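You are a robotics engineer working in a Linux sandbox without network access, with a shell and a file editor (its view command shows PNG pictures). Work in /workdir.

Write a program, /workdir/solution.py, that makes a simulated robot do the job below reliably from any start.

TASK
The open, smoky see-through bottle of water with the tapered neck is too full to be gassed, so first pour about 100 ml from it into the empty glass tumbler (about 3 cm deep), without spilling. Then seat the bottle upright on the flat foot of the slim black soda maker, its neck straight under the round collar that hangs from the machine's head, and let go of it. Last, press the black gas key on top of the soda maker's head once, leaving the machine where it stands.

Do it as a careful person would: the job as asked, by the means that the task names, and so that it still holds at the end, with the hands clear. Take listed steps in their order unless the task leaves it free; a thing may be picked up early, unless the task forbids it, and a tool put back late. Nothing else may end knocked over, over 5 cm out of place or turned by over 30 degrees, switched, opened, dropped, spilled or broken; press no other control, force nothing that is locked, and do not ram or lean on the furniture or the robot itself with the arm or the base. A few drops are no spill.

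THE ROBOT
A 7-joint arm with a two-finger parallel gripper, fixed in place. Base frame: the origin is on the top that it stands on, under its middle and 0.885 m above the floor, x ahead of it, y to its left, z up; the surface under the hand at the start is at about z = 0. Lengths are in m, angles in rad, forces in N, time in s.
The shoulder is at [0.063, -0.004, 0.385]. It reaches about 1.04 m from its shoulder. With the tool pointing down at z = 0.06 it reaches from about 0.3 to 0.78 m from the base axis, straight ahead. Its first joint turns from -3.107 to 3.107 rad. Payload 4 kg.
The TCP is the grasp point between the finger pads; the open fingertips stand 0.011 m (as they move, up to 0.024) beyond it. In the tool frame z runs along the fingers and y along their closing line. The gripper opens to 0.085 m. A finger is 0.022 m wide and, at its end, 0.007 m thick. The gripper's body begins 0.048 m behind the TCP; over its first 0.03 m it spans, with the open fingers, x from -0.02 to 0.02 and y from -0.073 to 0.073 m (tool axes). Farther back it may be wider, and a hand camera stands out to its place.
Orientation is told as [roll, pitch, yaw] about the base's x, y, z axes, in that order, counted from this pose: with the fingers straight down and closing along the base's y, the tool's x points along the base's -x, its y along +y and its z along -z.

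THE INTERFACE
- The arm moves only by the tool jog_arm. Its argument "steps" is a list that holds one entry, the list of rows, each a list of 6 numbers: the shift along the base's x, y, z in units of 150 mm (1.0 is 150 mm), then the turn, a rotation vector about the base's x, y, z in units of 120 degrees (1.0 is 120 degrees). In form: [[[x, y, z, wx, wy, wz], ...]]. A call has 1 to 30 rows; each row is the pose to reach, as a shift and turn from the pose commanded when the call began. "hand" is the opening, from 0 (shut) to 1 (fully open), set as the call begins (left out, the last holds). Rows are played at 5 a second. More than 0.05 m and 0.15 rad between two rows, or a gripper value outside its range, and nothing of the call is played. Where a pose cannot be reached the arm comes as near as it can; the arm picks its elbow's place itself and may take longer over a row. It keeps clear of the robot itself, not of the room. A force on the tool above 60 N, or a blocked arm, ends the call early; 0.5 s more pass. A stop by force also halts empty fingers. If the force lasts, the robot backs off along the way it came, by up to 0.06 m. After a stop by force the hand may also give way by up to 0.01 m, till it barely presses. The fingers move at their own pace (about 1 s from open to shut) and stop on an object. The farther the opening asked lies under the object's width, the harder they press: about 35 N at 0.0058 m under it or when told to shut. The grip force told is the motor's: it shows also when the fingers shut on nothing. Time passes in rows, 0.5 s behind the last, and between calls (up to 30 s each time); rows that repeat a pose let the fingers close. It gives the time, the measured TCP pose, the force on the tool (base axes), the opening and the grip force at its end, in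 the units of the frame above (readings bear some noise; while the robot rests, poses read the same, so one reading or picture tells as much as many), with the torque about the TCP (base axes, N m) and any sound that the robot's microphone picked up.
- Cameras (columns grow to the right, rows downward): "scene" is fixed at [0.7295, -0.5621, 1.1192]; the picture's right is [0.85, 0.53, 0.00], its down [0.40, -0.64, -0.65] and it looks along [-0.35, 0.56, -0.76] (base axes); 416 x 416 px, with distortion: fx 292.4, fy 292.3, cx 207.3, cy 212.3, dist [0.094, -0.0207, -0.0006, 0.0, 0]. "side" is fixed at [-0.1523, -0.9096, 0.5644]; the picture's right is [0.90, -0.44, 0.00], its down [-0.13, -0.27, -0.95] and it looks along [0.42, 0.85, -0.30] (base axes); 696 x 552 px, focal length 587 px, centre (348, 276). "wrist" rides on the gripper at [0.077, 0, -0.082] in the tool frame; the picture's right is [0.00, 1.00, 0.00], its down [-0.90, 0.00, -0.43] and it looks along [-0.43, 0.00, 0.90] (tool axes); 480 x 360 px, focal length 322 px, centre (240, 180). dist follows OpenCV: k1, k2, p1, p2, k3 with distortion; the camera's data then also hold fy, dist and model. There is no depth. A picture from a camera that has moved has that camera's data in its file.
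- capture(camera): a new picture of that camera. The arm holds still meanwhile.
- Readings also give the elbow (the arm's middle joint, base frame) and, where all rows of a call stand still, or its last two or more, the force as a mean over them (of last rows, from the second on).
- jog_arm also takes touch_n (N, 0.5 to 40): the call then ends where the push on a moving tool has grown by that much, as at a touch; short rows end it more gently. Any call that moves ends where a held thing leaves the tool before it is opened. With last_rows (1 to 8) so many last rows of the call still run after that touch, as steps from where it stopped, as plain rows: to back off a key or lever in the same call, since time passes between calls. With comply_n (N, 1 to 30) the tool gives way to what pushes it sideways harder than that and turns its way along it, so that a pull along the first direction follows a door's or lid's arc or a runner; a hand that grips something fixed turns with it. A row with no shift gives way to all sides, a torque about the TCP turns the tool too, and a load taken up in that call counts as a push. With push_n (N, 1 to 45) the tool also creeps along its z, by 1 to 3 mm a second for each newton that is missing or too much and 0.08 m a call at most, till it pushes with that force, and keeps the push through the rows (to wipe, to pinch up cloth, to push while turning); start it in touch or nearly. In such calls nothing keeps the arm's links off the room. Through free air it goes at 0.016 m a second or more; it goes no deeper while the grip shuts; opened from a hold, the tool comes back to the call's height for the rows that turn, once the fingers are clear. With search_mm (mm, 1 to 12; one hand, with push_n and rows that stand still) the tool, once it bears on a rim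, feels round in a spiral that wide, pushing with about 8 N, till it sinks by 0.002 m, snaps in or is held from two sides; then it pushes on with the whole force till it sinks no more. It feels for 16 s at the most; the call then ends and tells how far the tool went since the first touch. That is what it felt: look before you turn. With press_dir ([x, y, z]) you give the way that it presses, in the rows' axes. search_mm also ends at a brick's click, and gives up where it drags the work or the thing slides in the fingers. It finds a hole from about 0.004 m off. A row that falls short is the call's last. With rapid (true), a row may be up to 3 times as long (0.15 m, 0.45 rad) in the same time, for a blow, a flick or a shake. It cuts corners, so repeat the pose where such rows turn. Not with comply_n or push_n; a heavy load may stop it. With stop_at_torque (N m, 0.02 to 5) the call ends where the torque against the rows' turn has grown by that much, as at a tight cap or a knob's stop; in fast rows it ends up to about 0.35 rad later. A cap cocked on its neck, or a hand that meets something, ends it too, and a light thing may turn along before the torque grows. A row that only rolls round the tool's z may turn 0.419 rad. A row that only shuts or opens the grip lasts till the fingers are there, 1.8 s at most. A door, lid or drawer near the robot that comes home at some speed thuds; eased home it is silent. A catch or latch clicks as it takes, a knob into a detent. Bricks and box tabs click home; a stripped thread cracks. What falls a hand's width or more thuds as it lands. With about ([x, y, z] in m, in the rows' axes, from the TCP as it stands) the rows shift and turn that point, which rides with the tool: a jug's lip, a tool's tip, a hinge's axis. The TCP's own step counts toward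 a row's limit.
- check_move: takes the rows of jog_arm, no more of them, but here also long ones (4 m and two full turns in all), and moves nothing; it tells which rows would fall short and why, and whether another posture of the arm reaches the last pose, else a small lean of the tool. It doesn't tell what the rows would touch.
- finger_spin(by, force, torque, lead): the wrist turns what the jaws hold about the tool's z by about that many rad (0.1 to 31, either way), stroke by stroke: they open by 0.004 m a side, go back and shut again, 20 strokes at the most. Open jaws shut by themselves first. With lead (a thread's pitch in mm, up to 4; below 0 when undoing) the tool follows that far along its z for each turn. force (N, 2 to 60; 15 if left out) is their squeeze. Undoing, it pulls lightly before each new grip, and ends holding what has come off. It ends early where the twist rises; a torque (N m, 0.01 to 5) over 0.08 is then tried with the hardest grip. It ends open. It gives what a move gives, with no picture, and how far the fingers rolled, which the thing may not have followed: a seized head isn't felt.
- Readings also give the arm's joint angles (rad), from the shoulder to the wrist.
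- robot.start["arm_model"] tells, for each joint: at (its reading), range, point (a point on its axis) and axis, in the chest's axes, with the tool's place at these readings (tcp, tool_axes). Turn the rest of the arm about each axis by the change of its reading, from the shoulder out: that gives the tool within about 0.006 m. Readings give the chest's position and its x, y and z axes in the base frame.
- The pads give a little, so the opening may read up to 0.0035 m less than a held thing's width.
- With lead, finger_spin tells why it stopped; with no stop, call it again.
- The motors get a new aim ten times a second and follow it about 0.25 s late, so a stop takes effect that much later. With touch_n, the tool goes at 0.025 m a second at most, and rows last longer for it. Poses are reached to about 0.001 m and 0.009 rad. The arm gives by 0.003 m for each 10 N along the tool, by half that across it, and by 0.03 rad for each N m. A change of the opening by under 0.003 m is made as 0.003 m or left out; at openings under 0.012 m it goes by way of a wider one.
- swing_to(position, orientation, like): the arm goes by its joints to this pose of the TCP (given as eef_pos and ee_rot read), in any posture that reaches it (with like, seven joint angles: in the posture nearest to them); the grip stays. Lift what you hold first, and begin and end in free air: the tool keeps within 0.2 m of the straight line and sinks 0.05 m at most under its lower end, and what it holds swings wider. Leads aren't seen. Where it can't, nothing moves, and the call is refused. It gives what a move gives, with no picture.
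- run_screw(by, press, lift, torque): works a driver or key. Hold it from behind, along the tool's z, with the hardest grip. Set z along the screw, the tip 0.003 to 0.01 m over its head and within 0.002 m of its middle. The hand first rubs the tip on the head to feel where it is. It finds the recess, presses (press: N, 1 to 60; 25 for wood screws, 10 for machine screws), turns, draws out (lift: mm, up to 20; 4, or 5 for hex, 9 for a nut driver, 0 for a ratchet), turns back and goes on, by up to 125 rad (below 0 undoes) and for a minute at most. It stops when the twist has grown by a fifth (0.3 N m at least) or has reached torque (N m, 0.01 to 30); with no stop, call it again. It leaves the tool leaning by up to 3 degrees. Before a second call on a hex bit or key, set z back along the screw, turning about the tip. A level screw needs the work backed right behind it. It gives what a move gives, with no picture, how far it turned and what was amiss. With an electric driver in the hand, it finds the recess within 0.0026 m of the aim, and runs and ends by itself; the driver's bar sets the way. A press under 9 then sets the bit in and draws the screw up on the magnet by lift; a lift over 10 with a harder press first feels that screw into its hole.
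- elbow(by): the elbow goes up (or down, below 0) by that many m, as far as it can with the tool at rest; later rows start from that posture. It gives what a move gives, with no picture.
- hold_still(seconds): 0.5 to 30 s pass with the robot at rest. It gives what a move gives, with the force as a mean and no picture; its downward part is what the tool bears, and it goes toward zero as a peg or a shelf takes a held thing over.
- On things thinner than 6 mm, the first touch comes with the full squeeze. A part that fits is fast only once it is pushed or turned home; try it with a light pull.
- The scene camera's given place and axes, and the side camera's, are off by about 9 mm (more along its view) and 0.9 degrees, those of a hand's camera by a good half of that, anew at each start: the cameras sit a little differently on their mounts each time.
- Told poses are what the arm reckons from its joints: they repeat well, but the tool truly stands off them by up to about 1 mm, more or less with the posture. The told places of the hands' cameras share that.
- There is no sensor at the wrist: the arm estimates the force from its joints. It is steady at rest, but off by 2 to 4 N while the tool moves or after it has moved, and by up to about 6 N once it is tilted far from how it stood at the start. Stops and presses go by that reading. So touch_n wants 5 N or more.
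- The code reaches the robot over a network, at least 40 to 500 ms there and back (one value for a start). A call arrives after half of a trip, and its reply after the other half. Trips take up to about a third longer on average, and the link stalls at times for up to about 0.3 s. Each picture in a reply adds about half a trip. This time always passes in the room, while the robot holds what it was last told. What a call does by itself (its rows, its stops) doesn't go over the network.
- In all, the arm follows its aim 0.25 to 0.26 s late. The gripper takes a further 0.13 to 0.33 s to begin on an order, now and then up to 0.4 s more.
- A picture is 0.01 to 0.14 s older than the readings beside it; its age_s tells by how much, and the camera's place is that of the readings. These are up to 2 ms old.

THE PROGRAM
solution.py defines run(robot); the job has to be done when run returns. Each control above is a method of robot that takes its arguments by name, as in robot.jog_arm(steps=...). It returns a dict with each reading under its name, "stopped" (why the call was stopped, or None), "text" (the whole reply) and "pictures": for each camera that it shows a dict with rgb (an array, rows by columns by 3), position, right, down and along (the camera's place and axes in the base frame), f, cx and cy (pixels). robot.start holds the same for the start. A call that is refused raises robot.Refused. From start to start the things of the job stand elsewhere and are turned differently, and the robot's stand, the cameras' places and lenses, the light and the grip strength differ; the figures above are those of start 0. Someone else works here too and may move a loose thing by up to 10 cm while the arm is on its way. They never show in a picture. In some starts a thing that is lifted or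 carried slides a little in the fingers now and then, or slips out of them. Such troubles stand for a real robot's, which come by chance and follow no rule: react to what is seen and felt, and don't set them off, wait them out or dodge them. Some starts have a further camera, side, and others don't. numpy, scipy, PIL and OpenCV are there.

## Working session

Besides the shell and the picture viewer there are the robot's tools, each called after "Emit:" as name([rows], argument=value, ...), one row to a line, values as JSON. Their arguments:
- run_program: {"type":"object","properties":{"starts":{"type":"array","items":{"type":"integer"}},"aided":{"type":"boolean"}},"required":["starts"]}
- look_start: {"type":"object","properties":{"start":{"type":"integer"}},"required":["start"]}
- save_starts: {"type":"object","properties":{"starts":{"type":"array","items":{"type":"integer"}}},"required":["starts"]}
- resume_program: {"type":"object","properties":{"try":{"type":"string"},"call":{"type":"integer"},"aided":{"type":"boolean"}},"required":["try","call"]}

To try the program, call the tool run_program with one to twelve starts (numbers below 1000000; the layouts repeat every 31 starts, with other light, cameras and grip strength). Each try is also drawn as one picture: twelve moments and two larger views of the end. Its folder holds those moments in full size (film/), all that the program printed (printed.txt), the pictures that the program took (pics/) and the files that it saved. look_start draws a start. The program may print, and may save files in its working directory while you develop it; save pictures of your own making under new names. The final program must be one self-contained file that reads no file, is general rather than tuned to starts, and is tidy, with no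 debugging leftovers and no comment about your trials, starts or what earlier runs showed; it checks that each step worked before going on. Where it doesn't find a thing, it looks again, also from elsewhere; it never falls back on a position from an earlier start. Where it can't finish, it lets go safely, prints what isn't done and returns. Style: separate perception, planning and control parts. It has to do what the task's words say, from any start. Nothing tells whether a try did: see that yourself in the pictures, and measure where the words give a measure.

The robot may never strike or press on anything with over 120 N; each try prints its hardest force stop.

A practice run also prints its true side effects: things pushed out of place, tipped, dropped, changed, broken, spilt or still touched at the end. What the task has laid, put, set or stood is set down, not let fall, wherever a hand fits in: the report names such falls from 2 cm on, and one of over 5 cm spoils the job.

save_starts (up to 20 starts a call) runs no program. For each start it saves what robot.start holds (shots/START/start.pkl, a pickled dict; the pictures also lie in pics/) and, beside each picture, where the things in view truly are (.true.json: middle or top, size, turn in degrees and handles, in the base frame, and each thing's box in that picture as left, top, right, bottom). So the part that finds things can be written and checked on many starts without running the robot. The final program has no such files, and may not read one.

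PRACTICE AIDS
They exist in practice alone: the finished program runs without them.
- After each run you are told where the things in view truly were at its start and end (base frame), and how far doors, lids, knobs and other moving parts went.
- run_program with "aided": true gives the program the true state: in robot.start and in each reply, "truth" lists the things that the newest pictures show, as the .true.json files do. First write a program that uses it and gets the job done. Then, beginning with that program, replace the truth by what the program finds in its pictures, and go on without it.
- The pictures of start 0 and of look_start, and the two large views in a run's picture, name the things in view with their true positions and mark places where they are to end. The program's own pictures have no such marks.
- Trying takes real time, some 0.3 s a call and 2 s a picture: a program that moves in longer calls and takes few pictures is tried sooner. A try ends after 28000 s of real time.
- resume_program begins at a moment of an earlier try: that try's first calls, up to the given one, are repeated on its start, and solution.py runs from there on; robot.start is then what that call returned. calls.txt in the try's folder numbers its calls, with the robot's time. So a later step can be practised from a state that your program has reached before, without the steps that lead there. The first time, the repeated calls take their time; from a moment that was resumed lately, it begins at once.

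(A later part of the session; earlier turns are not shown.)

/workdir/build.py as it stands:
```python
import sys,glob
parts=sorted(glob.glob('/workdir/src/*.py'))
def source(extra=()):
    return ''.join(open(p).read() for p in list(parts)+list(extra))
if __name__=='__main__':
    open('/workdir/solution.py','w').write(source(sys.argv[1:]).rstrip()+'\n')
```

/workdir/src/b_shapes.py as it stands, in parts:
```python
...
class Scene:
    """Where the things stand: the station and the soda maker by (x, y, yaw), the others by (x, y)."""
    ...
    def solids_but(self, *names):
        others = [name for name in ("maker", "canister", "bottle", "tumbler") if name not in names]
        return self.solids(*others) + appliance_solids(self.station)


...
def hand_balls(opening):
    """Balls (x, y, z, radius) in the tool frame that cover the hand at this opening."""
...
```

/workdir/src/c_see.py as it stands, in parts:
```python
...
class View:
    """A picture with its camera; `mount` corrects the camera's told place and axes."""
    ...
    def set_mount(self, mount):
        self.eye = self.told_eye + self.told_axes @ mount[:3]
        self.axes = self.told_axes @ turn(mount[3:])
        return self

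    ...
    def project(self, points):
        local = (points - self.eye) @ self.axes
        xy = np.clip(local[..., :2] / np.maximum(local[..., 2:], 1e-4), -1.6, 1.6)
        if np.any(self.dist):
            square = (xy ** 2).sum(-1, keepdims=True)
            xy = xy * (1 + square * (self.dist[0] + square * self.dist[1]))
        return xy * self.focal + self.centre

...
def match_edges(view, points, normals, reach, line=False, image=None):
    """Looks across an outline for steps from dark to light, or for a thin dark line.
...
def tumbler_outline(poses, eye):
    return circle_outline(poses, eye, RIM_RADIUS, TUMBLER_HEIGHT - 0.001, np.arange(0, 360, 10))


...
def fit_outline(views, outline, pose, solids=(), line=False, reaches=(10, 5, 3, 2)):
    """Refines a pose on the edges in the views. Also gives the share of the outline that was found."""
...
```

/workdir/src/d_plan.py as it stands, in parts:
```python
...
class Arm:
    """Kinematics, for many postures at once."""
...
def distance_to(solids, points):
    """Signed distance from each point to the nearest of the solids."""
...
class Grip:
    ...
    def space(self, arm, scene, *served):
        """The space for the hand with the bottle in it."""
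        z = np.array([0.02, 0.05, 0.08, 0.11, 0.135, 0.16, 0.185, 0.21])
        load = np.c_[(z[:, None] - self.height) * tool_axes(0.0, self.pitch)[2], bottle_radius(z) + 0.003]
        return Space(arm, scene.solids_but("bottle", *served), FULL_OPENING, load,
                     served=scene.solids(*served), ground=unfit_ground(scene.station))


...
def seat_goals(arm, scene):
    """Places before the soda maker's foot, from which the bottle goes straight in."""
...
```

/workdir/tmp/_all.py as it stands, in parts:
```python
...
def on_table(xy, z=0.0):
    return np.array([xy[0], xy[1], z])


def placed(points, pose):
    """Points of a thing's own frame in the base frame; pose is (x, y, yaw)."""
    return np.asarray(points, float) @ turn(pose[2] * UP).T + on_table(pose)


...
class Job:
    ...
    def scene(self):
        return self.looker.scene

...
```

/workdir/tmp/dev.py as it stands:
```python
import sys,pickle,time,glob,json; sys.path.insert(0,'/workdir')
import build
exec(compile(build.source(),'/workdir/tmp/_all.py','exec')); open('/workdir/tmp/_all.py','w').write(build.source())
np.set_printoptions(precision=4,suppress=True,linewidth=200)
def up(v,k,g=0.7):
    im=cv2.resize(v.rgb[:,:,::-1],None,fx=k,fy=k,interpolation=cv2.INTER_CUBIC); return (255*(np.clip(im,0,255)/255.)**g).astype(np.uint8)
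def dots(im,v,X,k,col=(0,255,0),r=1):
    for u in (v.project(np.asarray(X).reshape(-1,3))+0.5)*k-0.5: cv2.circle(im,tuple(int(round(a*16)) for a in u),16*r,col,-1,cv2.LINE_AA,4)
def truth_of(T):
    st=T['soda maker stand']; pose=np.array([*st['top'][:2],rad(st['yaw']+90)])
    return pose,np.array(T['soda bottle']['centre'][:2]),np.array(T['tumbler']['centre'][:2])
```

```bash
cd /workdir && grep -v "^ *[0-9.]* *\. #" runs/008_start0/log.txt | cut -c1-200 | head -230
```

```text
   0.0  > find_all  
   0.0    > survey  
  27.9      > calibrate  
  27.9        < calibrate_mount None  = [-0.0035, -0.0006, 0.0009, 0.0039, -0.0016, 0.0042] cpu 3.4
  27.9    < find_station   = [0.734, 0.1517, 0.792] cpu 1.0
  27.9    > find_bottle  
  27.9      > _search  bottle bottle_candidates close_view locate_bottle 
  27.9        < bottle_candidates   = ([0.332, -0.016]) cpu 0.2
  27.9        > look_at  bottle bottle_outline [0.332, -0.016] 0.1100 <(24,)> (42, 52) (0.3300, 0.3800) 
  39.0        < look_at  =  cpu 0.2
  39.0          < search_near bottle_outline [0.332, -0.016] 0.0210  = ([0.3341, -0.0125], 0.8400) cpu 0.0
  39.0          < water_level   = 0.1173 cpu 0.0
  39.0        < locate_bottle    = True cpu 0.1
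  39.0    > find_tumbler  
  39.0      > _search  tumbler tumbler_candidates close_view locate_tumbler 
  39.0        < tumbler_candidates   = ([0.216, -0.316], [0.262, -0.372]) cpu 1.3
  39.0        > look_at  tumbler tumbler_outline [0.216, -0.316] 0.0800 <(24,)> (55, 68) (0.3000, 0.3600) 
  42.9        < look_at  =  cpu 0.1
  42.9        < locate_tumbler    = True cpu 0.0
  42.9  > pour  
  42.9    > face_bottle  pour_goals 
  42.9      < plan  pour_goals  = Carry([0.3341, -0.0125, 0.015, 1.6581]->[0.1243, -0.4373, 0.015, 0.0785] end [0.1991, -0.4314, 0.015, 0.0785] cost 14.2) cpu 1.5
  73.2      > look_ahead  
  73.2          < search_near bottle_outline [0.3341, -0.0125] 0.0210  = ([0.3333, -0.012], 0.7419) cpu 0.0
  73.2          < water_level   = 0.1173 cpu 0.0
  73.2        < locate_bottle    = True cpu 0.1
  73.2      < plan  pour_goals 1.6619  = Carry([0.3333, -0.012, 0.015, 1.6619]->[0.0852, -0.3938, 0.015, -0.3142] end [0.1566, -0.417, 0.015, -0.3142] cost 14.7) cpu 1.4
  73.2    < face_bottle  = Carry([0.3333, -0.012, 0.015, 1.6619]->[0.0852, -0.3938, 0.015, -0.3142] end [0.1566, -0.417, 0.015, -0.3142] cost 14.7) cpu 5.5
  73.2      < water_level   = 0.1173 cpu 0.0
  73.2    < water   = 469.2408 cpu 0.0
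  73.2    > move_bottle  Carry([0.3333, -0.012, 0.015, 1.6619]->[0.0852, -0.3938, 0.015, -0.3142] end [0.1566, -0.417, 0.015, -0.3142] cost 14.7) 
  73.2      > grasp  [0.3333, -0.012, 0.0, 1.6619] 
  80.5      > carry  <(33, 4)> 
  81.2          < held_shift  Grip(height=0.092, pitch=np.float64(0.22689280275926285), ahead=0.0)  = ([0.0005, 0.0003, -0.0007, -0.0135, 0.0002], 0.7840) cpu 0.2
  81.2        < check_grip  0.0200  = False cpu 0.2
  84.5          < held_shift  Grip(height=0.092, pitch=np.float64(0.22689280275926285), ahead=0.0)  = ([0.0003, 0.0004, -0.0011, -0.0099, 0.0033], 0.7410) cpu 0.2
  84.5        < check_grip  0.0200  = False cpu 0.2
  87.5          < held_shift  Grip(height=0.092, pitch=np.float64(0.22689280275926285), ahead=0.0)  = ([0.0007, 0.0005, -0.0013, -0.0149, 0.0027], 0.7484) cpu 0.2
  87.5        < check_grip  0.0200  = False cpu 0.2
  91.0          < held_shift  Grip(height=0.092, pitch=np.float64(0.22689280275926285), ahead=0.0)  = ([-0.0001, 0.0008, -0.0015, -0.0185, 0.003], 0.7257) cpu 0.2
  91.0        < check_grip  0.0200  = False cpu 0.2
  94.8          < held_shift  Grip(height=0.092, pitch=np.float64(0.22689280275926285), ahead=0.0)  = ([-0.0002, 0.0005, -0.0009, -0.0094, 0.0005], 0.7803) cpu 0.2
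  94.8        < check_grip  0.0200  = False cpu 0.2
  94.8      > recover  
  94.8        > set_down  
  98.1          > let_go  0.0000 
 102.4        > look_ahead  
 102.4            < search_near bottle_outline [0.0858, -0.3935] 0.0210  = ([0.0851, -0.3929], 0.9032) cpu 0.0
 102.4            < water_level   = 0.1175 cpu 0.0
 102.4          < locate_bottle    = True cpu 0.0
 102.4          < locate_tumbler    = False cpu 0.0
 102.4          > rise  
 105.3          > find_tumbler  
 105.3            > _search  tumbler tumbler_candidates close_view locate_tumbler 
 105.3              > look_at  tumbler tumbler_outline [0.2141, -0.3174] 0.0800 <(24,)> (55, 68) (0.3000, 0.3600) 
 107.6              < look_at  =  cpu 0.1
 107.6              < locate_tumbler    = True cpu 0.0
 107.6    > face_bottle  pour_goals 
 107.6      < plan  pour_goals  = Carry([0.0851, -0.3929, 0.015, -0.2618]->[0.0515, -0.4009, 0.015, -0.1833] end [0.1695, -0.4228, 0.015, -0.1833] cost 5.8) cpu 1.3
 112.7      > look_ahead  
 112.7          < search_near bottle_outline [0.0851, -0.3929] 0.0210  = ([0.0852, -0.3933], 0.8710) cpu 0.0
 112.7          < water_level   = 0.1173 cpu 0.0
 112.7        < locate_bottle    = True cpu 0.0
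 112.7        < locate_tumbler    = False cpu 0.0
 112.7        > rise  
 115.6        > find_tumbler  
 115.6          > _search  tumbler tumbler_candidates close_view locate_tumbler 
 115.6            > look_at  tumbler tumbler_outline [0.2135, -0.3165] 0.0800 <(24,)> (55, 68) (0.3000, 0.3600) 
 118.0            < look_at  =  cpu 0.1
 118.0            < locate_tumbler    = True cpu 0.0
 118.0      < plan  pour_goals  = Carry([0.0852, -0.3933, 0.015, -0.1745]->[0.1086, -0.4241, 0.015, -0.0524] end [0.1835, -0.428, 0.015, -0.0524] cost 6.1) cpu 1.3
 124.2      > look_ahead  
 124.2          < search_near bottle_outline [0.0852, -0.3933] 0.0210  = ([0.0846, -0.3936], 0.9355) cpu 0.0
 124.2          < water_level   = 0.1175 cpu 0.0
 124.2        < locate_bottle    = True cpu 0.1
 124.2        < locate_tumbler    = True cpu 0.0
 124.2      < plan  pour_goals -0.1775  = Carry([0.0846, -0.3936, 0.015, -0.1775]->[0.0555, -0.4001, 0.015, -0.1833] end [0.1735, -0.422, 0.015, -0.1833] cost 5.8) cpu 1.3
 124.2    < face_bottle  = Carry([0.0846, -0.3936, 0.015, -0.1775]->[0.0555, -0.4001, 0.015, -0.1833] end [0.1735, -0.422, 0.015, -0.1833] cost 5.8) cpu 4.3
 124.2      < water_level   = 0.1175 cpu 0.1
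 124.2    < water   = 470.2587 cpu 0.1
 124.2    > grasp  [0.0846, -0.3936, 0.0, -0.1775] 
 132.2    > carry  <(38, 4)> 0.0080 
 133.8        < held_shift  Grip(height=0.092, pitch=np.float64(0.22689280275926285), ahead=0.0)  = ([0.0011, 0.0005, -0.0175, -0.0274, -0.0006], 0.6922) cpu 0.2
 133.8      ! check_grip Slipped the bottle slid in the fingers
 133.8    ! carry Slipped the bottle slid in the fingers
 133.8    > recover  
 133.8      > set_down  
 135.3        > let_go  0.0000 
 140.1      > look_ahead  
 140.1          < search_near bottle_outline [0.0882, -0.3939] 0.0210  = ([0.0843, -0.3918], 0.9355) cpu 0.0
 140.1          < water_level   = 0.1175 cpu 0.0
 140.1        < locate_bottle    = True cpu 0.0
 140.1        < locate_tumbler    = True cpu 0.0
 140.1    > face_bottle  pour_goals 
 140.1      < plan  pour_goals -0.1717  = Carry([0.0843, -0.3918, 0.015, -0.1717]->[0.0679, -0.4201, 0.015, -0.0524] end [0.1878, -0.4264, 0.015, -0.0524] cost 5.9) cpu 1.2
 140.1      < plan  pour_goals  = Carry([0.0843, -0.3918, 0.015, -0.1745]->[0.0555, -0.3997, 0.015, -0.1833] end [0.1735, -0.4215, 0.015, -0.1833] cost 5.7) cpu 1.3
 140.1    < face_bottle  = Carry([0.0843, -0.3918, 0.015, -0.1717]->[0.0679, -0.4201, 0.015, -0.0524] end [0.1878, -0.4264, 0.015, -0.0524] cost 5.9) cpu 2.5
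 140.1      < water_level   = 0.1175 cpu 0.1
 140.1    < water   = 470.2587 cpu 0.1
 140.1    > grasp  [0.0843, -0.3918, 0.0, -0.1717] 
 148.5    > carry  <(38, 4)> 0.0080 
 149.4        < held_shift  Grip(height=0.092, pitch=np.float64(0.22689280275926285), ahead=0.0)  = ([0.0015, 0.0002, -0.001, -0.0222, 0.0015], 0.7037) cpu 0.2
 149.4      < check_grip  0.0080  = False cpu 0.2
 152.5        < held_shift  Grip(height=0.092, pitch=np.float64(0.22689280275926285), ahead=0.0)  = ([0.0006, 0.0003, -0.0034, -0.0006, -0.0001], 0.6874) cpu 0.2
 152.5      < check_grip  0.0080  = True cpu 0.2
 153.5        < held_shift  Grip(height=np.float64(0.09544236792749362), pitch=np.float64(0.2275343472621028  = ([0.0005, 0.0005, 0.0, -0.0016, -0.0007], 0.7260) cpu 0.2
 153.5      < check_grip  0.0080  = False cpu 0.2
 153.5    > pour_out  [0.1878, -0.4264, 0.015, -0.0524] 1.4479 
 153.5      > tilt  [0.1878, -0.4264, 0.015, -0.0524] 0.0000 0.9774 
 158.0        < held_shift  Grip(height=np.float64(0.09544236792749362), pitch=np.float64(0.2275343472621028  = ([-0.0002, -0.0004, 0.0002, -0.0055, -0.0009], 0.6678) cpu 0.2
 158.0      < check_grip  0.0280  = False cpu 0.2
 158.0      > tilt  [0.1878, -0.4264, 0.015, -0.0524] 0.9774 1.2908 spin=0.3000
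 160.6      > tilt  [0.1878, -0.4264, 0.015, -0.0524] 1.2908 1.4357 spin=0.0600
 165.2      > tilt  [0.1878, -0.4264, 0.015, -0.0524] 1.4415 1.4479 spin=0.0300
 171.7      > tilt  [0.1878, -0.4264, 0.015, -0.0524] 1.4505 0.9774 
 174.1        < held_shift  Grip(height=np.float64(0.09544236792749362), pitch=np.float64(0.2275343472621028  = ([-0.0, -0.0006, 0.0004, -0.0049, -0.0014], 0.6757) cpu 0.2
 174.1      < check_grip  1.0000  = False cpu 0.2
 174.1      > tilt  [0.1878, -0.4264, 0.015, -0.0524] 0.9774 0.0000 
 178.5    < pour_out  = 1.4505 cpu 0.5
 178.5    > carry  <(5, 4)> 0.0300 
 179.2        < held_shift  Grip(height=np.float64(0.09544236792749362), pitch=np.float64(0.2275343472621028  = ([0.0001, 0.0005, -0.0001, -0.0023, -0.0007], 0.7313) cpu 0.2
 179.2      < check_grip  0.0300  = False cpu 0.2
 181.7        < held_shift  Grip(height=np.float64(0.09544236792749362), pitch=np.float64(0.2275343472621028  = ([0.0005, 0.0008, -0.0002, -0.0057, -0.0008], 0.7209) cpu 0.2
 181.7      < check_grip  0.0300  = False cpu 0.2
 181.7    > recover  
 181.7      > set_down  
 184.9        > let_go  0.0000 
 189.2      > look_ahead  
 189.2          < search_near bottle_outline [0.068, -0.4202] 0.0210  = ([0.0678, -0.4191], 0.9677) cpu 0.0
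 189.2          < water_level   = 0.0998 cpu 0.0
 189.2        < locate_bottle    = True cpu 0.0
 189.2        < locate_tumbler    = False cpu 0.0
 189.2        > rise  
 192.2        > find_tumbler  
 192.2          > _search  tumbler tumbler_candidates close_view locate_tumbler 
 192.2            > look_at  tumbler tumbler_outline [0.2175, -0.3153] 0.0800 <(24,)> (55, 68) (0.3000, 0.3600) 
 194.4            < look_at  =  cpu 0.1
 194.4            < locate_tumbler    = True cpu 0.0
 194.4      < water_level   = 0.0998 cpu 0.0
 194.4    < water   = 397.9895 cpu 0.0
 194.4    > face_bottle  pour_goals 
 194.4      < plan  pour_goals  = Carry([0.0678, -0.4191, 0.015, -0.3491]->[0.1089, -0.4239, 0.015, -0.0524] end [0.1838, -0.4279, 0.015, -0.0524] cost 6.1) cpu 1.3
 200.9      > look_ahead  
 200.9          < search_near bottle_outline [0.0678, -0.4191] 0.0210  = ([0.0682, -0.4188], 0.9677) cpu 0.0
 200.9          < water_level   = 0.0990 cpu 0.0
 200.9        < locate_bottle    = True cpu 0.1
 200.9        < locate_tumbler    = True cpu 0.0
 200.9      < plan  pour_goals -0.3474  = Carry([0.0682, -0.4188, 0.015, -0.3474]->[0.0554, -0.4, 0.015, -0.1833] end [0.1733, -0.4218, 0.015, -0.1833] cost 5.7) cpu 1.4
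 200.9    < face_bottle  = Carry([0.0682, -0.4188, 0.015, -0.3474]->[0.0554, -0.4, 0.015, -0.1833] end [0.1733, -0.4218, 0.015, -0.1833] cost 5.7) cpu 2.8
 200.9      < water_level   = 0.0995 cpu 0.0
 200.9    < water   = 396.9716 cpu 0.0
 200.9    > grasp  [0.0682, -0.4188, 0.0, -0.3474] 
 208.2    > carry  <(38, 4)> 0.0080 
 208.9        < held_shift  Grip(height=0.092, pitch=np.float64(0.22689280275926285), ahead=0.0)  = ([0.0015, 0.0005, -0.0014, -0.0285, 0.0055], 0.7406) cpu 0.2
 208.9      < check_grip  0.0080  = False cpu 0.2
 212.0        < held_shift  Grip(height=0.092, pitch=np.float64(0.22689280275926285), ahead=0.0)  = ([0.0012, 0.0005, -0.0004, -0.0017, 0.0017], 0.7164) cpu 0.2
 212.0      < check_grip  0.0080  = False cpu 0.2
 212.0    > pour_out  [0.1733, -0.4218, 0.015, -0.1833] 1.4674 
 212.0      > tilt  [0.1733, -0.4218, 0.015, -0.1833] 0.0000 0.9774 
 216.2        < held_shift  Grip(height=0.092, pitch=np.float64(0.22689280275926285), ahead=0.0)  = ([0.0008, -0.0003, -0.0011, -0.007, -0.0036], 0.6333) cpu 0.2
 216.2      < check_grip  0.0280  = False cpu 0.2
 216.2      > tilt  [0.1733, -0.4218, 0.015, -0.1833] 0.9774 1.3104 spin=0.3000
 218.9      > tilt  [0.1733, -0.4218, 0.015, -0.1833] 1.3104 1.4552 spin=0.0600
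 223.2      > tilt  [0.1733, -0.4218, 0.015, -0.1833] 1.4558 1.4674 spin=0.0300
 230.1      > tilt  [0.1733, -0.4218, 0.015, -0.1833] 1.4618 0.9774 
 232.5        < held_shift  Grip(height=0.092, pitch=np.float64(0.22689280275926285), ahead=0.0)  = ([0.0003, -0.0009, -0.0011, -0.0216, 0.0025], 0.6254) cpu 0.3
 232.5      < check_grip  1.0000  = False cpu 0.3
 232.5      > tilt  [0.1733, -0.4218, 0.015, -0.1833] 0.9774 0.0000 
 237.0    < pour_out  = 1.4618 cpu 0.6
 237.0    > carry  <(5, 4)> 0.0300 
 237.7        < held_shift  Grip(height=0.092, pitch=np.float64(0.22689280275926285), ahead=0.0)  = ([0.0006, 0.0003, -0.0009, -0.0259, 0.0033], 0.7346) cpu 0.2
 237.7      < check_grip  0.0300  = False cpu 0.2
 240.2        < held_shift  Grip(height=0.092, pitch=np.float64(0.22689280275926285), ahead=0.0)  = ([-0.0003, 0.0003, -0.0012, -0.0162, 0.0033], 0.7215) cpu 0.2
 240.2      < check_grip  0.0300  = False cpu 0.2
 240.2    > recover  
 240.2      > set_down  
 243.2        > let_go  0.0000 
 247.7      > look_ahead  
 247.7          < search_near bottle_outline [0.0556, -0.3999] 0.0210  = ([0.0564, -0.3996], 0.9677) cpu 0.0
 247.7          < water_level   = 0.0910 cpu 0.0
 247.7        < locate_bottle    = True cpu 0.1
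 247.7        < locate_tumbler    = False cpu 0.0
 247.7        > rise  
 250.6        > find_tumbler  
 250.6          > _search  tumbler tumbler_candidates close_view locate_tumbler 
 250.6            > look_at  tumbler tumbler_outline [0.2174, -0.3156] 0.0800 <(24,)> (55, 68) (0.3000, 0.3600) 
 253.0            < look_at  =  cpu 0.1
 253.0            < locate_tumbler    = True cpu 0.0
 253.0      < water_level   = 0.0910 cpu 0.0
 253.0    < water   = 362.3639 cpu 0.0
 253.0  > seat  
 253.0    > find_maker  
 253.0      > look_at  maker soda_maker_outline [0.734, 0.1517, 0.792] 0.1300 [0.792, 0.8792, 0.9665, 1.0538, 1.141, 1.2283] (40, 46, 52) (0.3800, 0.4400, 0.5000) 
 257.2      < look_at  =  cpu 0.1
 257.2      < search_near canister_outline [0.8158, 0.078] 0.0070  = ([0.8141, 0.078], 1.0000) cpu 0.0
 257.2    > face_bottle  seat_goals 
 257.2      < plan  seat_goals  = None cpu 0.2
 257.2      > face_bottle  resting_goals 
 257.2        < plan  resting_goals  = Carry([0.0564, -0.3996, 0.015, 0.0873]->[0.5507, -0.0314, 0.015, 1.2566] end [0.5507, -0.0314, 0.015, 1.2566] cost 7.6) cpu 1.1
 272.7        > look_ahead  
 272.7            < search_near bottle_outline [0.0564, -0.3996] 0.0210  = ([0.0572, -0.3995], 0.9032) cpu 0.0
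 272.7            < water_level   = 0.0903 cpu 0.0
 272.7          < locate_bottle    = True cpu 0.0
 272.7        < plan  resting_goals 0.0877  = Carry([0.0572, -0.3995, 0.015, 0.0877]->[0.6641, -0.059, 0.015, 1.0472] end [0.6641, -0.059, 0.015, 1.0472] cost 5.5) cpu 0.4
 272.7      < face_bottle  = Carry([0.0572, -0.3995, 0.015, 0.0877]->[0.6641, -0.059, 0.015, 1.0472] end [0.6641, -0.059, 0.015, 1.0472] cost 5.5) cpu 1.7
 272.7      > move_bottle  Carry([0.0572, -0.3995, 0.015, 0.0877]->[0.6641, -0.059, 0.015, 1.0472] end [0.6641, -0.059, 0.015, 1.0472] cost 5.5) 
 272.7        > grasp  [0.0572, -0.3995, 0.0, 0.0877] 
 279.0        > carry  <(33, 4)> 
 279.8            < held_shift  Grip(height=0.092, pitch=np.float64(0.22689280275926285), ahead=0.0)  = ([0.0003, 0.0009, -0.0013, -0.017, 0.0017], 0.7218) cpu 0.2
 279.8          < check_grip  0.0200  = False cpu 0.2
 283.3            < held_shift  Grip(height=0.092, pitch=np.float64(0.22689280275926285), ahead=0.0)  = ([-0.0001, 0.0004, -0.0053, -0.036, 0.0014], 0.7609) cpu 0.2
 283.3          < check_grip  0.0200  = True cpu 0.2
 284.3            < held_shift  Grip(height=np.float64(0.0972742720924066), pitch=np.float64(0.26293809379862504  = ([-0.0004, 0.0008, 0.0007, 0.0182, -0.0], 0.8054) cpu 0.2
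 284.3          < check_grip  0.0200  = False cpu 0.2
 287.7            < held_shift  Grip(height=np.float64(0.0972742720924066), pitch=np.float64(0.26293809379862504  = ([0.0002, 0.0005, 0.0006, 0.0047, -0.0046], 0.7472) cpu 0.2
 287.7          < check_grip  0.0200  = False cpu 0.2
 291.2            < held_shift  Grip(height=np.float64(0.0972742720924066), pitch=np.float64(0.26293809379862504  = ([0.0003, 0.0005, -0.0003, -0.0154, -0.0005], 0.7516) cpu 0.2
 291.2          < check_grip  0.0200  = False cpu 0.2
 295.2            < held_shift  Grip(height=np.float64(0.0972742720924066), pitch=np.float64(0.26293809379862504  = ([0.0001, 0.0002, 0.0011, 0.0157, 0.0017], 0.7253) cpu 0.2
 295.2          < check_grip  0.0200  = False cpu 0.2
 295.2        > recover  
 295.2          > set_down  
 298.5            > let_go  0.0000 
 303.0          > look_ahead  
 303.0              < search_near bottle_outline [0.6636, -0.0593] 0.0210  = ([0.6618, -0.0609], 0.6774) cpu 0.0
 303.0              < water_level   = 0.0903 cpu 0.0
 303.0            < locate_bottle    = True cpu 0.1
 303.0      < plan  seat_goals 1.0386  = None cpu 0.1
 303.0      < plan  seat_goals  = None cpu 0.2
 303.0      > face_bottle  resting_goals 
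```

View /workdir/runs/008_start0/film.png

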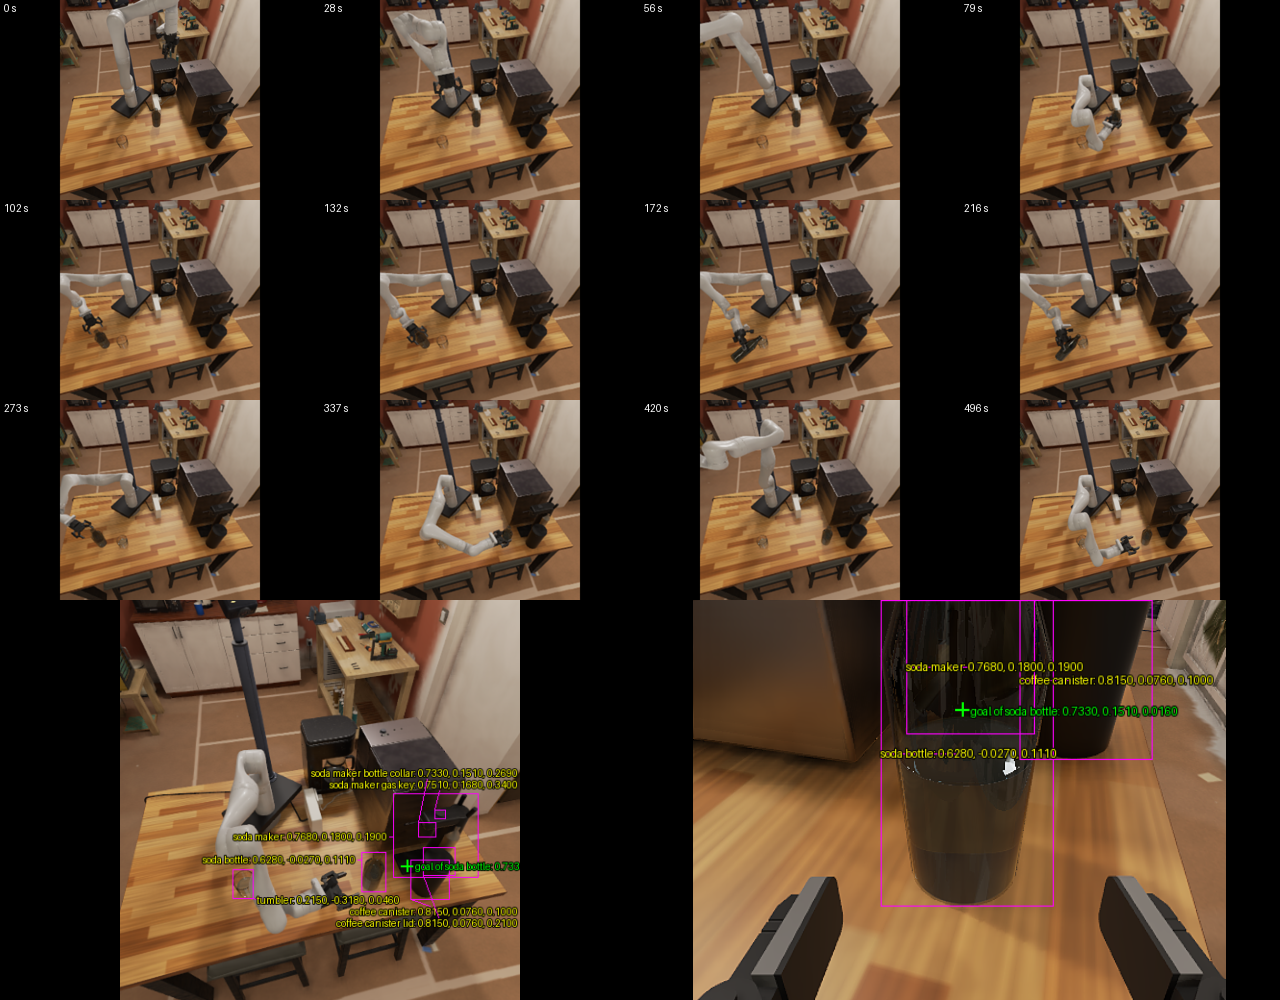

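```bash
cd /workdir && cat tmp/p1.py | head -40; ls shots | head -40; ls shots/0 shots/0/pics; grep "scene" runs/008_start0/log.txt
```

```text
exec(open('/workdir/tmp/dev.py').read())
def scene_of(s):
    T={}
    for f in glob.glob(f'/workdir/shots/{s}/pics/*.true.json')+glob.glob(f'/workdir/shots/{s}/*.true.json'):
        d=json.load(open(f))
        for t in (d if isinstance(d,list) else d.get('things',[])): T[t['name']]=t
    pose,bo,tu=truth_of(T)
    return Scene(pose,placed([0.005,-0.11,0],pose)[:2],bo,tu)
if __name__=='__main__':
  for s in map(int,sys.argv[1:]):
    start=pickle.load(open(f'/workdir/shots/{s}/start.pkl','rb')); arm=Arm(start); rng=np.random.default_rng(0)
    try: sc=scene_of(s)
    except KeyError as e: print(s,'no',e); continue
    t=time.time(); g=BODY_GRIP
    try:
        st=grasp_starts(arm,sc,g,rng); go=pour_goals(arm,sc,g); sp=g.holding(arm,sc.solids_but('bottle'))
        c=plan_carry(sp,g,st,go,rng)
        q,_=sp.track(st.holding[c.start][None],*g.poses(c.places[None]))
        print(s,'b',sc.bottle,'t',sc.tumbler,'m',sc.maker,'| starts',len(st.risks),'risk %.1f'%st.risks[c.start],'cost %.1f'%c.cost,'gc %.1f'%go.costs[c.goal],'az',np.degrees(c.places[[0,-1],3]).round(),'%.1fs'%(time.time()-t),end=' | '); t=time.time()
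        st2=Starts(q,q,c.places[-1:],np.zeros(1)); go2=staging_goals(arm,sc,g); c2=plan_carry(sp,g,st2,go2,rng)
        print('stage %.1f gc %.1f'%(c2.cost,go2.costs[c2.goal]),'%.1fs'%(time.time()-t),end=' | '); t=time.time()
        sc.bottle=c2.places[-1,:2]; g=NECK_GRIP
        st=grasp_starts(arm,sc,g,rng); go=seat_goals(arm,sc,g); sp=g.holding(arm,sc.solids_but('bottle'))
        c=plan_carry(sp,g,st,go,rng)
        print('seat %.1f'%c.cost,'az',np.degrees(wrap(c.places[[0,-1],3]-sc.maker[2])).round(),'%.1fs'%(time.time()-t))
    except Trouble as e: print(s,'TROUBLE',e)
0
1
10
11
12
13
14
15
16
17
18
19
2
3
4
5
6
7
8
9
shots/0:
pics
start.pkl

shots/0/pics:
000_scene.json
000_scene.png
000_scene.true.json
000_side.json
000_side.png
000_side.true.json
000_wrist.json
000_wrist.png
000_wrist.true.json
 495.7  scene Scene(station=array([0.734 , 0.1517, 0.792 ]), maker=array([0.7334, 0.1536, 0.7919]), canister=array([0.8141, 0.078 ]), bottle=array([ 0.6265, -0.0258]), tumbler=array([ 0.2135, -0.3169]))
```

```bash
cd /workdir && cat > tmp/p2.py <<'EOF'
exec(open('/workdir/tmp/dev.py').read())
def scene_of(s):
    T={}
    for f in glob.glob(f'/workdir/shots/{s}/pics/*.true.json')+glob.glob(f'/workdir/shots/{s}/*.true.json'):
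        d=json.load(open(f))
        for t in (d if isinstance(d,list) else d.get('things',[])): T[t['name']]=t
    pose,bo,tu=truth_of(T)
    return Scene(pose,pose,placed([0.005,-0.11,0],pose)[:2],bo,tu)
def load(s):
    start=pickle.load(open(f'/workdir/shots/{s}/start.pkl','rb')); return start,Arm(start),scene_of(s)
EOF
cat > tmp/p3.py <<'EOF'
exec(open('/workdir/tmp/p2.py').read())
start,arm,sc=load(0)
g=seat_goals(arm,sc)
def handgap(space,position,axes):
    out=[]
    for balls,solids in ((hand_balls(space.opening),space.served),(space.load,space.ground)):
        c=position[...,None,:]+balls[:,:3]@np.swapaxes(axes,-1,-2)
        d=distance_to(space.solids+solids,c)-balls[:,3]
        out.append((d.min((-1,-2)),d.min(-2).argmin(-1)))
    return out
(h,hi),(l,li)=handgap(g.space,g.position,g.axes)
B=hand_balls(0.085)
for k in range(0,len(h),3): print(np.degrees(g.ends[k,3]-sc.maker[2]).round(1),h[k].round(4),B[hi[k]],l[k].round(4),li[k])
EOF
python tmp/p3.py
```

```text
-4.0 -0.0099 [ 0.    -0.062 -0.06   0.016] 0.0191 0
-2.5 -0.0085 [ 0.    -0.062 -0.06   0.016] 0.0191 0
-1.0 -0.007 [ 0.    -0.062 -0.06   0.016] 0.0191 0
0.5 -0.0055 [ 0.    -0.062 -0.06   0.016] 0.0191 0
2.0 -0.0039 [ 0.    -0.062 -0.06   0.016] 0.0191 0
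3.5 -0.0039 [ 0.007   0.066  -0.0389  0.01  ] 0.0191 0
5.0 -0.0057 [ 0.007   0.066  -0.0389  0.01  ] 0.0191 0
6.5 -0.0075 [ 0.007   0.066  -0.0389  0.01  ] 0.0191 0
8.0 -0.0092 [ 0.007   0.066  -0.0389  0.01  ] 0.0191 0
9.5 -0.0109 [ 0.007   0.066  -0.0389  0.01  ] 0.0191 0
11.0 -0.0125 [ 0.007   0.066  -0.0389  0.01  ] 0.0191 0
12.5 -0.0141 [ 0.007   0.066  -0.0389  0.01  ] 0.0191 0
14.0 -0.0156 [ 0.007   0.066  -0.0389  0.01  ] 0.0191 0
15.5 -0.017 [ 0.007   0.066  -0.0389  0.01  ] 0.0191 0
17.0 -0.0184 [ 0.007   0.066  -0.0389  0.01  ] 0.0191 0
18.5 -0.0196 [ 0.007   0.066  -0.0389  0.01  ] 0.0191 0
```

```bash
cd /workdir && python - <<'EOF'
import pickle,glob,json
T={}
for f in glob.glob('shots/*/pics/*.true.json'):
    d=json.load(open(f))
    for t in (d if isinstance(d,list) else d.get('things',[])): T.setdefault(t['name'],t)
s,D,m,sc=pickle.load(open('runs/008_start0/data.pkl','rb'))
for k,n,d in D:
    for t in d.get('truth') or []: T[t['name']]=t
for n,t in T.items(): print({k:v for k,v in t.items() if k!='box'})
EOF
ls tmp; grep -ln "0.0682\|knuckle" tmp/*.py
```

```text
{'name': 'soda bottle', 'centre': [0.628, -0.027, 0.111], 'size': [0.076, 0.074, 0.222], 'yaw': -122.0, 'tilt': 0, 'foot_top_z': [0.0, 0.222]}
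{'name': 'tumbler', 'centre': [0.215, -0.318, 0.046], 'size': [0.08, 0.078, 0.092], 'yaw': 178.0, 'tilt': 0, 'foot_top_z': [0.0, 0.092]}
{'name': 'soda maker stand', 'top': [0.733, 0.151, 0.016], 'size': [0.09, 0.09], 'yaw': -45.0}
{'name': 'soda maker gas key', 'centre': [0.751, 0.168, 0.34], 'handles': [[0.751, 0.168, 0.345]], 'moves': 'slides', 'axis': [0.0, 0.0, -1.0], 'now': -0.0, 'shut_open': [0.0, 0.004]}
{'name': 'coffee machine lid', 'centre': [0.168, 0.387, 0.346], 'handles': [[0.262, 0.481, 0.345]], 'moves': 'turns', 'axis': [0.71, -0.71, 0.0], 'pivot': [0.087, 0.306, 0.338], 'now': -0.0, 'shut_open': [0.0, 100.0]}
{'name': 'ice maker ice key', 'centre': [0.421, 0.407, 0.416], 'handles': [[0.421, 0.407, 0.42]], 'moves': 'slides', 'axis': [0.0, 0.0, -1.0], 'now': -0.0, 'shut_open': [0.0, 0.004]}
{'name': 'ice maker lid', 'centre': [0.603, 0.295, 0.407], 'handles': [[0.697, 0.202, 0.407]], 'moves': 'turns', 'axis': [-0.71, -0.71, 0.0], 'pivot': [0.515, 0.383, 0.412], 'now': -0.0, 'shut_open': [0.0, 100.0]}
{'name': 'soda maker bottle collar', 'centre': [0.733, 0.151, 0.269], 'handles': [[0.733, 0.151, 0.27]], 'moves': 'slides', 'axis': [0.0, 0.0, -1.0], 'now': 0.0, 'shut_open': [0.0, 0.03]}
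{'name': 'ice maker', 'centre': [0.548, 0.35, 0.205], 'size': [0.26, 0.4, 0.41], 'yaw': 45.0, 'tilt': 0, 'foot_top_z': [0.0, 0.41]}
{'name': 'ice maker plug', 'centre': [0.238, 0.182, 0.09], 'size': [0.036, 0.04, 0.043], 'yaw': 135.0, 'tilt': 90, 'foot_top_z': [0.07, 0.11]}
{'name': 'coffee machine', 'centre': [0.172, 0.391, 0.167], 'size': [0.18, 0.251, 0.334], 'yaw': 135.0, 'tilt': 0, 'foot_top_z': [0.0, 0.334]}
{'name': 'coffee jug', 'centre': [0.215, 0.434, 0.106], 'size': [0.173, 0.128, 0.132], 'yaw': 45.0, 'tilt': 0, 'foot_top_z': [0.04, 0.172], 'handles': [[0.268, 0.487, 0.118]]}
{'name': 'coffee canister lid', 'centre': [0.815, 0.076, 0.21], 'size': [0.1, 0.1, 0.02], 'yaw': 135.0, 'tilt': 0, 'foot_top_z': [0.2, 0.22]}
{'name': 'coffee canister', 'centre': [0.815, 0.076, 0.1], 'size': [0.096, 0.096, 0.2], 'yaw': 135.0, 'tilt': 0, 'foot_top_z': [0.0, 0.2]}
{'name': 'soda maker', 'centre': [0.768, 0.18, 0.19], 'size': [0.107, 0.21, 0.379], 'yaw': -45.0, 'tilt': 0, 'foot_top_z': [0.0, 0.379]}
__pycache__
_all.py
ba0.py
ba1.py
cal1.py
cam0.py
collect.py
corr0.npy
corr11.npy
corr14.npy
corr2.npy
corr3.npy
corr5.npy
corr6.npy
corr8.npy
corr9.npy
ctl.py
d1.py
d2.py
d3.py
d4.py
d5.py
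d6.py
dev.py
draw0.py
kin0.py
lib0.py
log.py
m0.npy
m11.npy
m14.npy
m2.npy
m3.npy
m5.npy
m6.npy
m6_0.npy
m6_11.npy
m6_14.npy
m6_2.npy
m6_3.npy
m6_5.npy
m6_6.npy
m6_8.npy
m8.npy
ov.py
ov2.py
p1.py
p2.py
p3.py
s1.py
s2.py
s3.py
s4.py
sc0.png
sc12.png
sc18.png
sc6.png
t1.py
t2.py
t3.py
t4.py
t5.py
t6.py
t7.py
t8.py
t9.py
v.png
x1.py
```

```bash
cd /workdir && grep -B4 "locate_tumbler" runs/008_start0/log.txt | grep "picture\|locate_tum" | cut -c1-150; cat > tmp/r0.py <<'EOF'
exec(open('/workdir/tmp/p2.py').read())
class Run:
    def __init__(s,name):
        s.start,s.D,s.mount,sc=pickle.load(open(glob.glob(f'/workdir/runs/{name}/data.pkl')[0],'rb')); s.scene=Scene(**sc)
        s.pics={n:d for k,n,d in s.D if k=='pic'}; s.calls={n:d for k,n,d in s.D if k=='call'}
    def view(s,n,open_hand=True): return View(s.pics[n]['pic'],open_hand).set_mount(s.mount)
    def truth(s,n): return {t['name']:t for t in s.pics[n]['truth'] or []}
def montage(ims,cols,path='/workdir/tmp/v.png'):
    ims=list(ims)
    while len(ims)%cols: ims.append(np.zeros_like(ims[0]))
    cv2.imwrite(path,np.vstack([np.hstack(ims[i:i+cols]) for i in range(0,len(ims),cols)]))
def label(im,t): cv2.putText(im,str(t),(4,16),cv2.FONT_HERSHEY_SIMPLEX,0.55,(0,255,255),1,cv2.LINE_AA); return im
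EOF
```

```text
  39.0      > _search  tumbler tumbler_candidates close_view locate_tumbler 
  42.9          . #20 picture wrist  soda bottle [0.334, -0.013, 0.111] tumbler [0.215, -0.318, 0.046]
  42.9        < locate_tumbler    = True cpu 0.0
 102.4          . #51 picture wrist  soda bottle [0.086, -0.395, 0.111] tumbler [0.215, -0.318, 0.046]
 102.4          < locate_tumbler    = False cpu 0.0
 105.3            > _search  tumbler tumbler_candidates close_view locate_tumbler 
 107.6                . #54 picture wrist  soda bottle [0.086, -0.395, 0.111] tumbler [0.215, -0.318, 0.046]
 107.6              < locate_tumbler    = True cpu 0.0
 112.7        . #57 picture wrist  soda bottle [0.086, -0.395, 0.111] tumbler [0.215, -0.318, 0.046]
 112.7        < locate_tumbler    = False cpu 0.0
 115.6          > _search  tumbler tumbler_candidates close_view locate_tumbler 
 118.0              . #60 picture wrist  soda bottle [0.086, -0.395, 0.111] tumbler [0.215, -0.318, 0.046]
 118.0            < locate_tumbler    = True cpu 0.0
 124.2        . #64 picture wrist  soda bottle [0.086, -0.395, 0.111] tumbler [0.215, -0.318, 0.046]
 124.2        < locate_tumbler    = True cpu 0.0
 140.1        . #73 picture wrist  soda bottle [0.085, -0.394, 0.111] tumbler [0.215, -0.318, 0.046]
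 140.1        < locate_tumbler    = True cpu 0.0
 189.2        . #100 picture wrist  soda bottle [0.068, -0.421, 0.111] tumbler [0.215, -0.318, 0.046]
 189.2        < locate_tumbler    = False cpu 0.0
 192.2          > _search  tumbler tumbler_candidates close_view locate_tumbler 
 194.4              . #103 picture wrist  soda bottle [0.068, -0.421, 0.111] tumbler [0.215, -0.318, 0.046]
 194.4            < locate_tumbler    = True cpu 0.0
 200.9        . #108 picture wrist  soda bottle [0.068, -0.421, 0.111] tumbler [0.215, -0.318, 0.046]
 200.9        < locate_tumbler    = True cpu 0.0
 247.7        . #133 picture wrist  soda bottle [0.057, -0.401, 0.111] tumbler [0.215, -0.318, 0.046]
 247.7        < locate_tumbler    = False cpu 0.0
 250.6          > _search  tumbler tumbler_candidates close_view locate_tumbler 
 253.0              . #136 picture wrist  soda bottle [0.057, -0.401, 0.111] tumbler [0.215, -0.318, 0.046]
 253.0            < locate_tumbler    = True cpu 0.0
```

```bash
cd /workdir && cat > tmp/r1.py <<'EOF'
exec(open('/workdir/tmp/r0.py').read())
R=Run('008_start0'); ims=[]
for n in (51,57,64,100,108,133):
    v=R.view(n); t=np.array(R.truth(n)['tumbler']['centre'][:2]); R.scene.bottle=np.array(R.truth(n)['soda bottle']['centre'][:2])
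    p,sh=fit_outline([v],tumbler_outline,t+[0.002,0.001],R.scene.solids_but('tumbler'),line=True)
    print(n,p-t,sh)
    im=up(v,1); dots(im,v,tumbler_outline(t[None],v.eye)[0],1); ims.append(label(im,n))
montage(ims,3)
EOF
python tmp/r1.py
```

```text
51 [0.0013 0.0016] 0.5277777777777778
57 [0.0006 0.0013] 0.4722222222222222
64 [0.0012 0.0015] 0.6
100 [0.0023 0.0023] 0.5833333333333334
108 [0.0013 0.0018] 0.5833333333333334
133 [0.0012 0.0016] 0.5833333333333334
```

View /workdir/tmp/v.png

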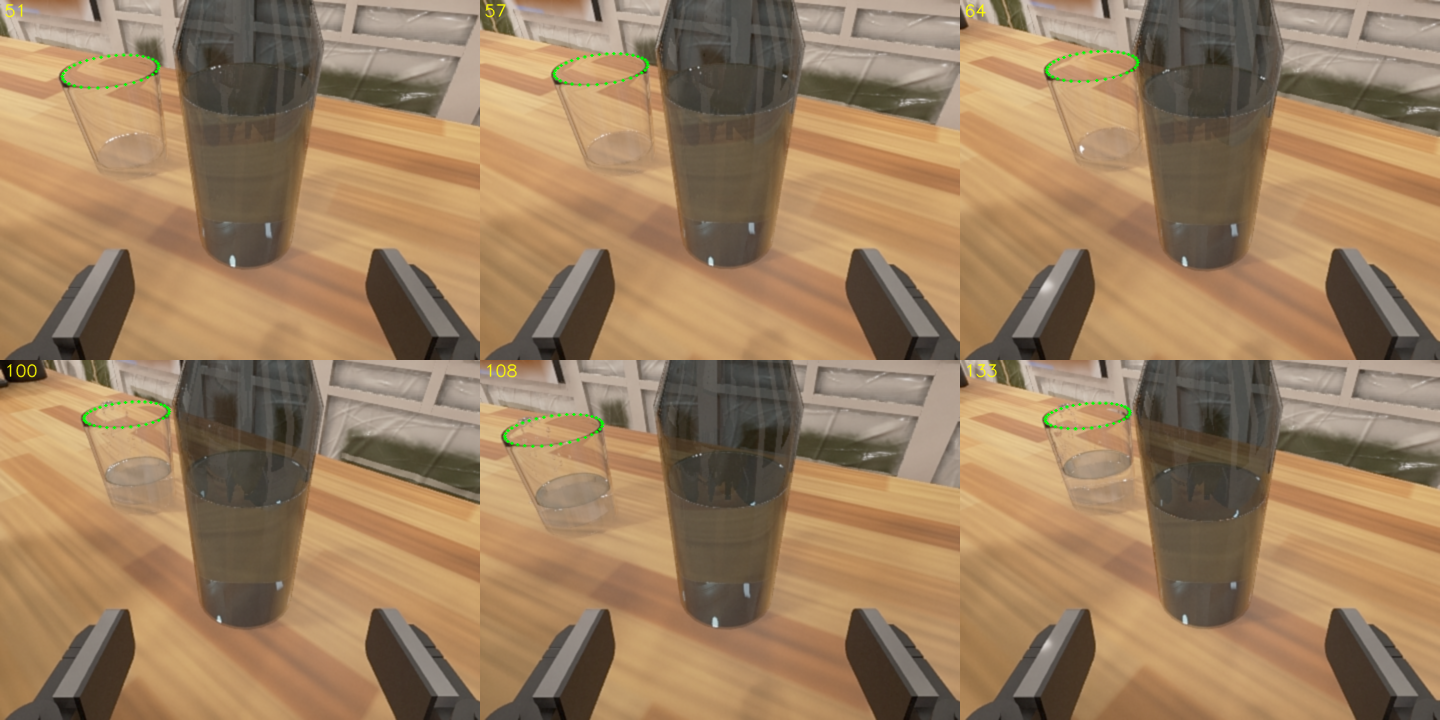

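```bash
cd /workdir && cat > tmp/r1.py <<'EOF'
exec(open('/workdir/tmp/r0.py').read())
R=Run('008_start0'); ims=[]
for n in (57,133,54):
    v=R.view(n); t=np.array(R.truth(n)['tumbler']['centre'][:2]); R.scene.bottle=np.array(R.truth(n)['soda bottle']['centre'][:2])
    p,sh=fit_outline([v],tumbler_outline,t+[0.002,0.001],R.scene.solids_but('tumbler'),line=True)
    P,N,U=(a[0] for a in tumbler_outline(p[None],v.eye)); f,ac,c=match_edges(v,P,N,2,True)
    print(n,p-t,sh,c.round(2), (((v.project(P)-f)*ac).sum(1)).round(1))
    im=cv2.resize(R.pics[n]['pic']['rgb'][:,:,::-1],None,fx=4,fy=4,interpolation=cv2.INTER_CUBIC); c=(v.project(on_table(t,0.05))*4).astype(int)
    im=cv2.copyMakeBorder(im,400,400,400,400,0)[c[1]+400-330:c[1]+400+300,c[0]+400-260:c[0]+400+260]
    ims.append(label(im.copy(),n))
montage(ims,3)
EOF
python tmp/r1.py
```

```text
57 [0.0006 0.0013] 0.4722222222222222 [0.07 0.12 0.04 0.13 0.35 0.65 0.   0.67 0.24 0.04 0.   0.   0.   0.04 0.   0.   0.   0.01 0.   0.   0.05 0.02 0.   0.02 0.18 0.55 0.81 0.9  0.69 0.69 0.   0.61 0.34 0.12 0.08 0.06] [ 1.   0.6  0.3 -0.2 -0.5 -0.7 -2.  -0.5 -0.1  0.3 -2.  -1.9 -0.8 -0.4 -2.   2.   2.  -0.2 -2.  -1.  -1.7 -1.3  2.  -0.5 -0.4 -0.1  0.1  0.1 -0.3 -1.7 -2.  -0.7 -0.   0.4  0.8  0.4]
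133 [0.0012 0.0016] 0.5833333333333334 [ 0.07  0.01  0.03  0.03  0.32  0.6   0.55  0.43  0.29  0.35  0.22  0.15  0.    0.    0.    0.    0.   -0.05  0.08  0.    0.08  0.    0.    0.    0.11  0.33  0.56  0.65  0.7   0.64  0.    0.61  0.19
  0.13  0.07  0.12] [ 0.1  1.6  1.5 -0.2 -0.1 -0.5 -1.  -0.6 -0.3 -0.1  0.   0.3  0.1  2.   2.   2.   2.  -0.4 -0.8 -2.  -0.5 -2.  -2.   2.  -0.5 -0.2  0.   0.  -0.2 -1.3 -2.  -0.4 -0.   0.6  0.6  0.7]
54 [-0.0019  0.0012] 0.9444444444444444 [0.67 0.58 0.48 0.47 0.24 0.   0.2  0.29 0.32 0.51 0.76 0.74 0.73 0.78 0.61 0.49 0.5  0.61 0.41 0.48 0.47 0.57 0.69 0.65 0.77 0.71 0.51 0.42 0.42 0.26 0.24 0.41 0.27 0.41 0.61 0.53] [-0.3 -0.2 -0.1  0.2  0.4  1.4  0.  -0.2  0.3  0.6  0.4  0.3  0.2 -0.  -0.2 -0.4 -0.3 -0.4 -0.2 -0.3 -0.3 -0.1  0.1  0.2  0.4  0.3  0.2  0.6  0.5  0.4  0.1 -0.8 -1.9 -0.9 -0.4 -0.1]
```

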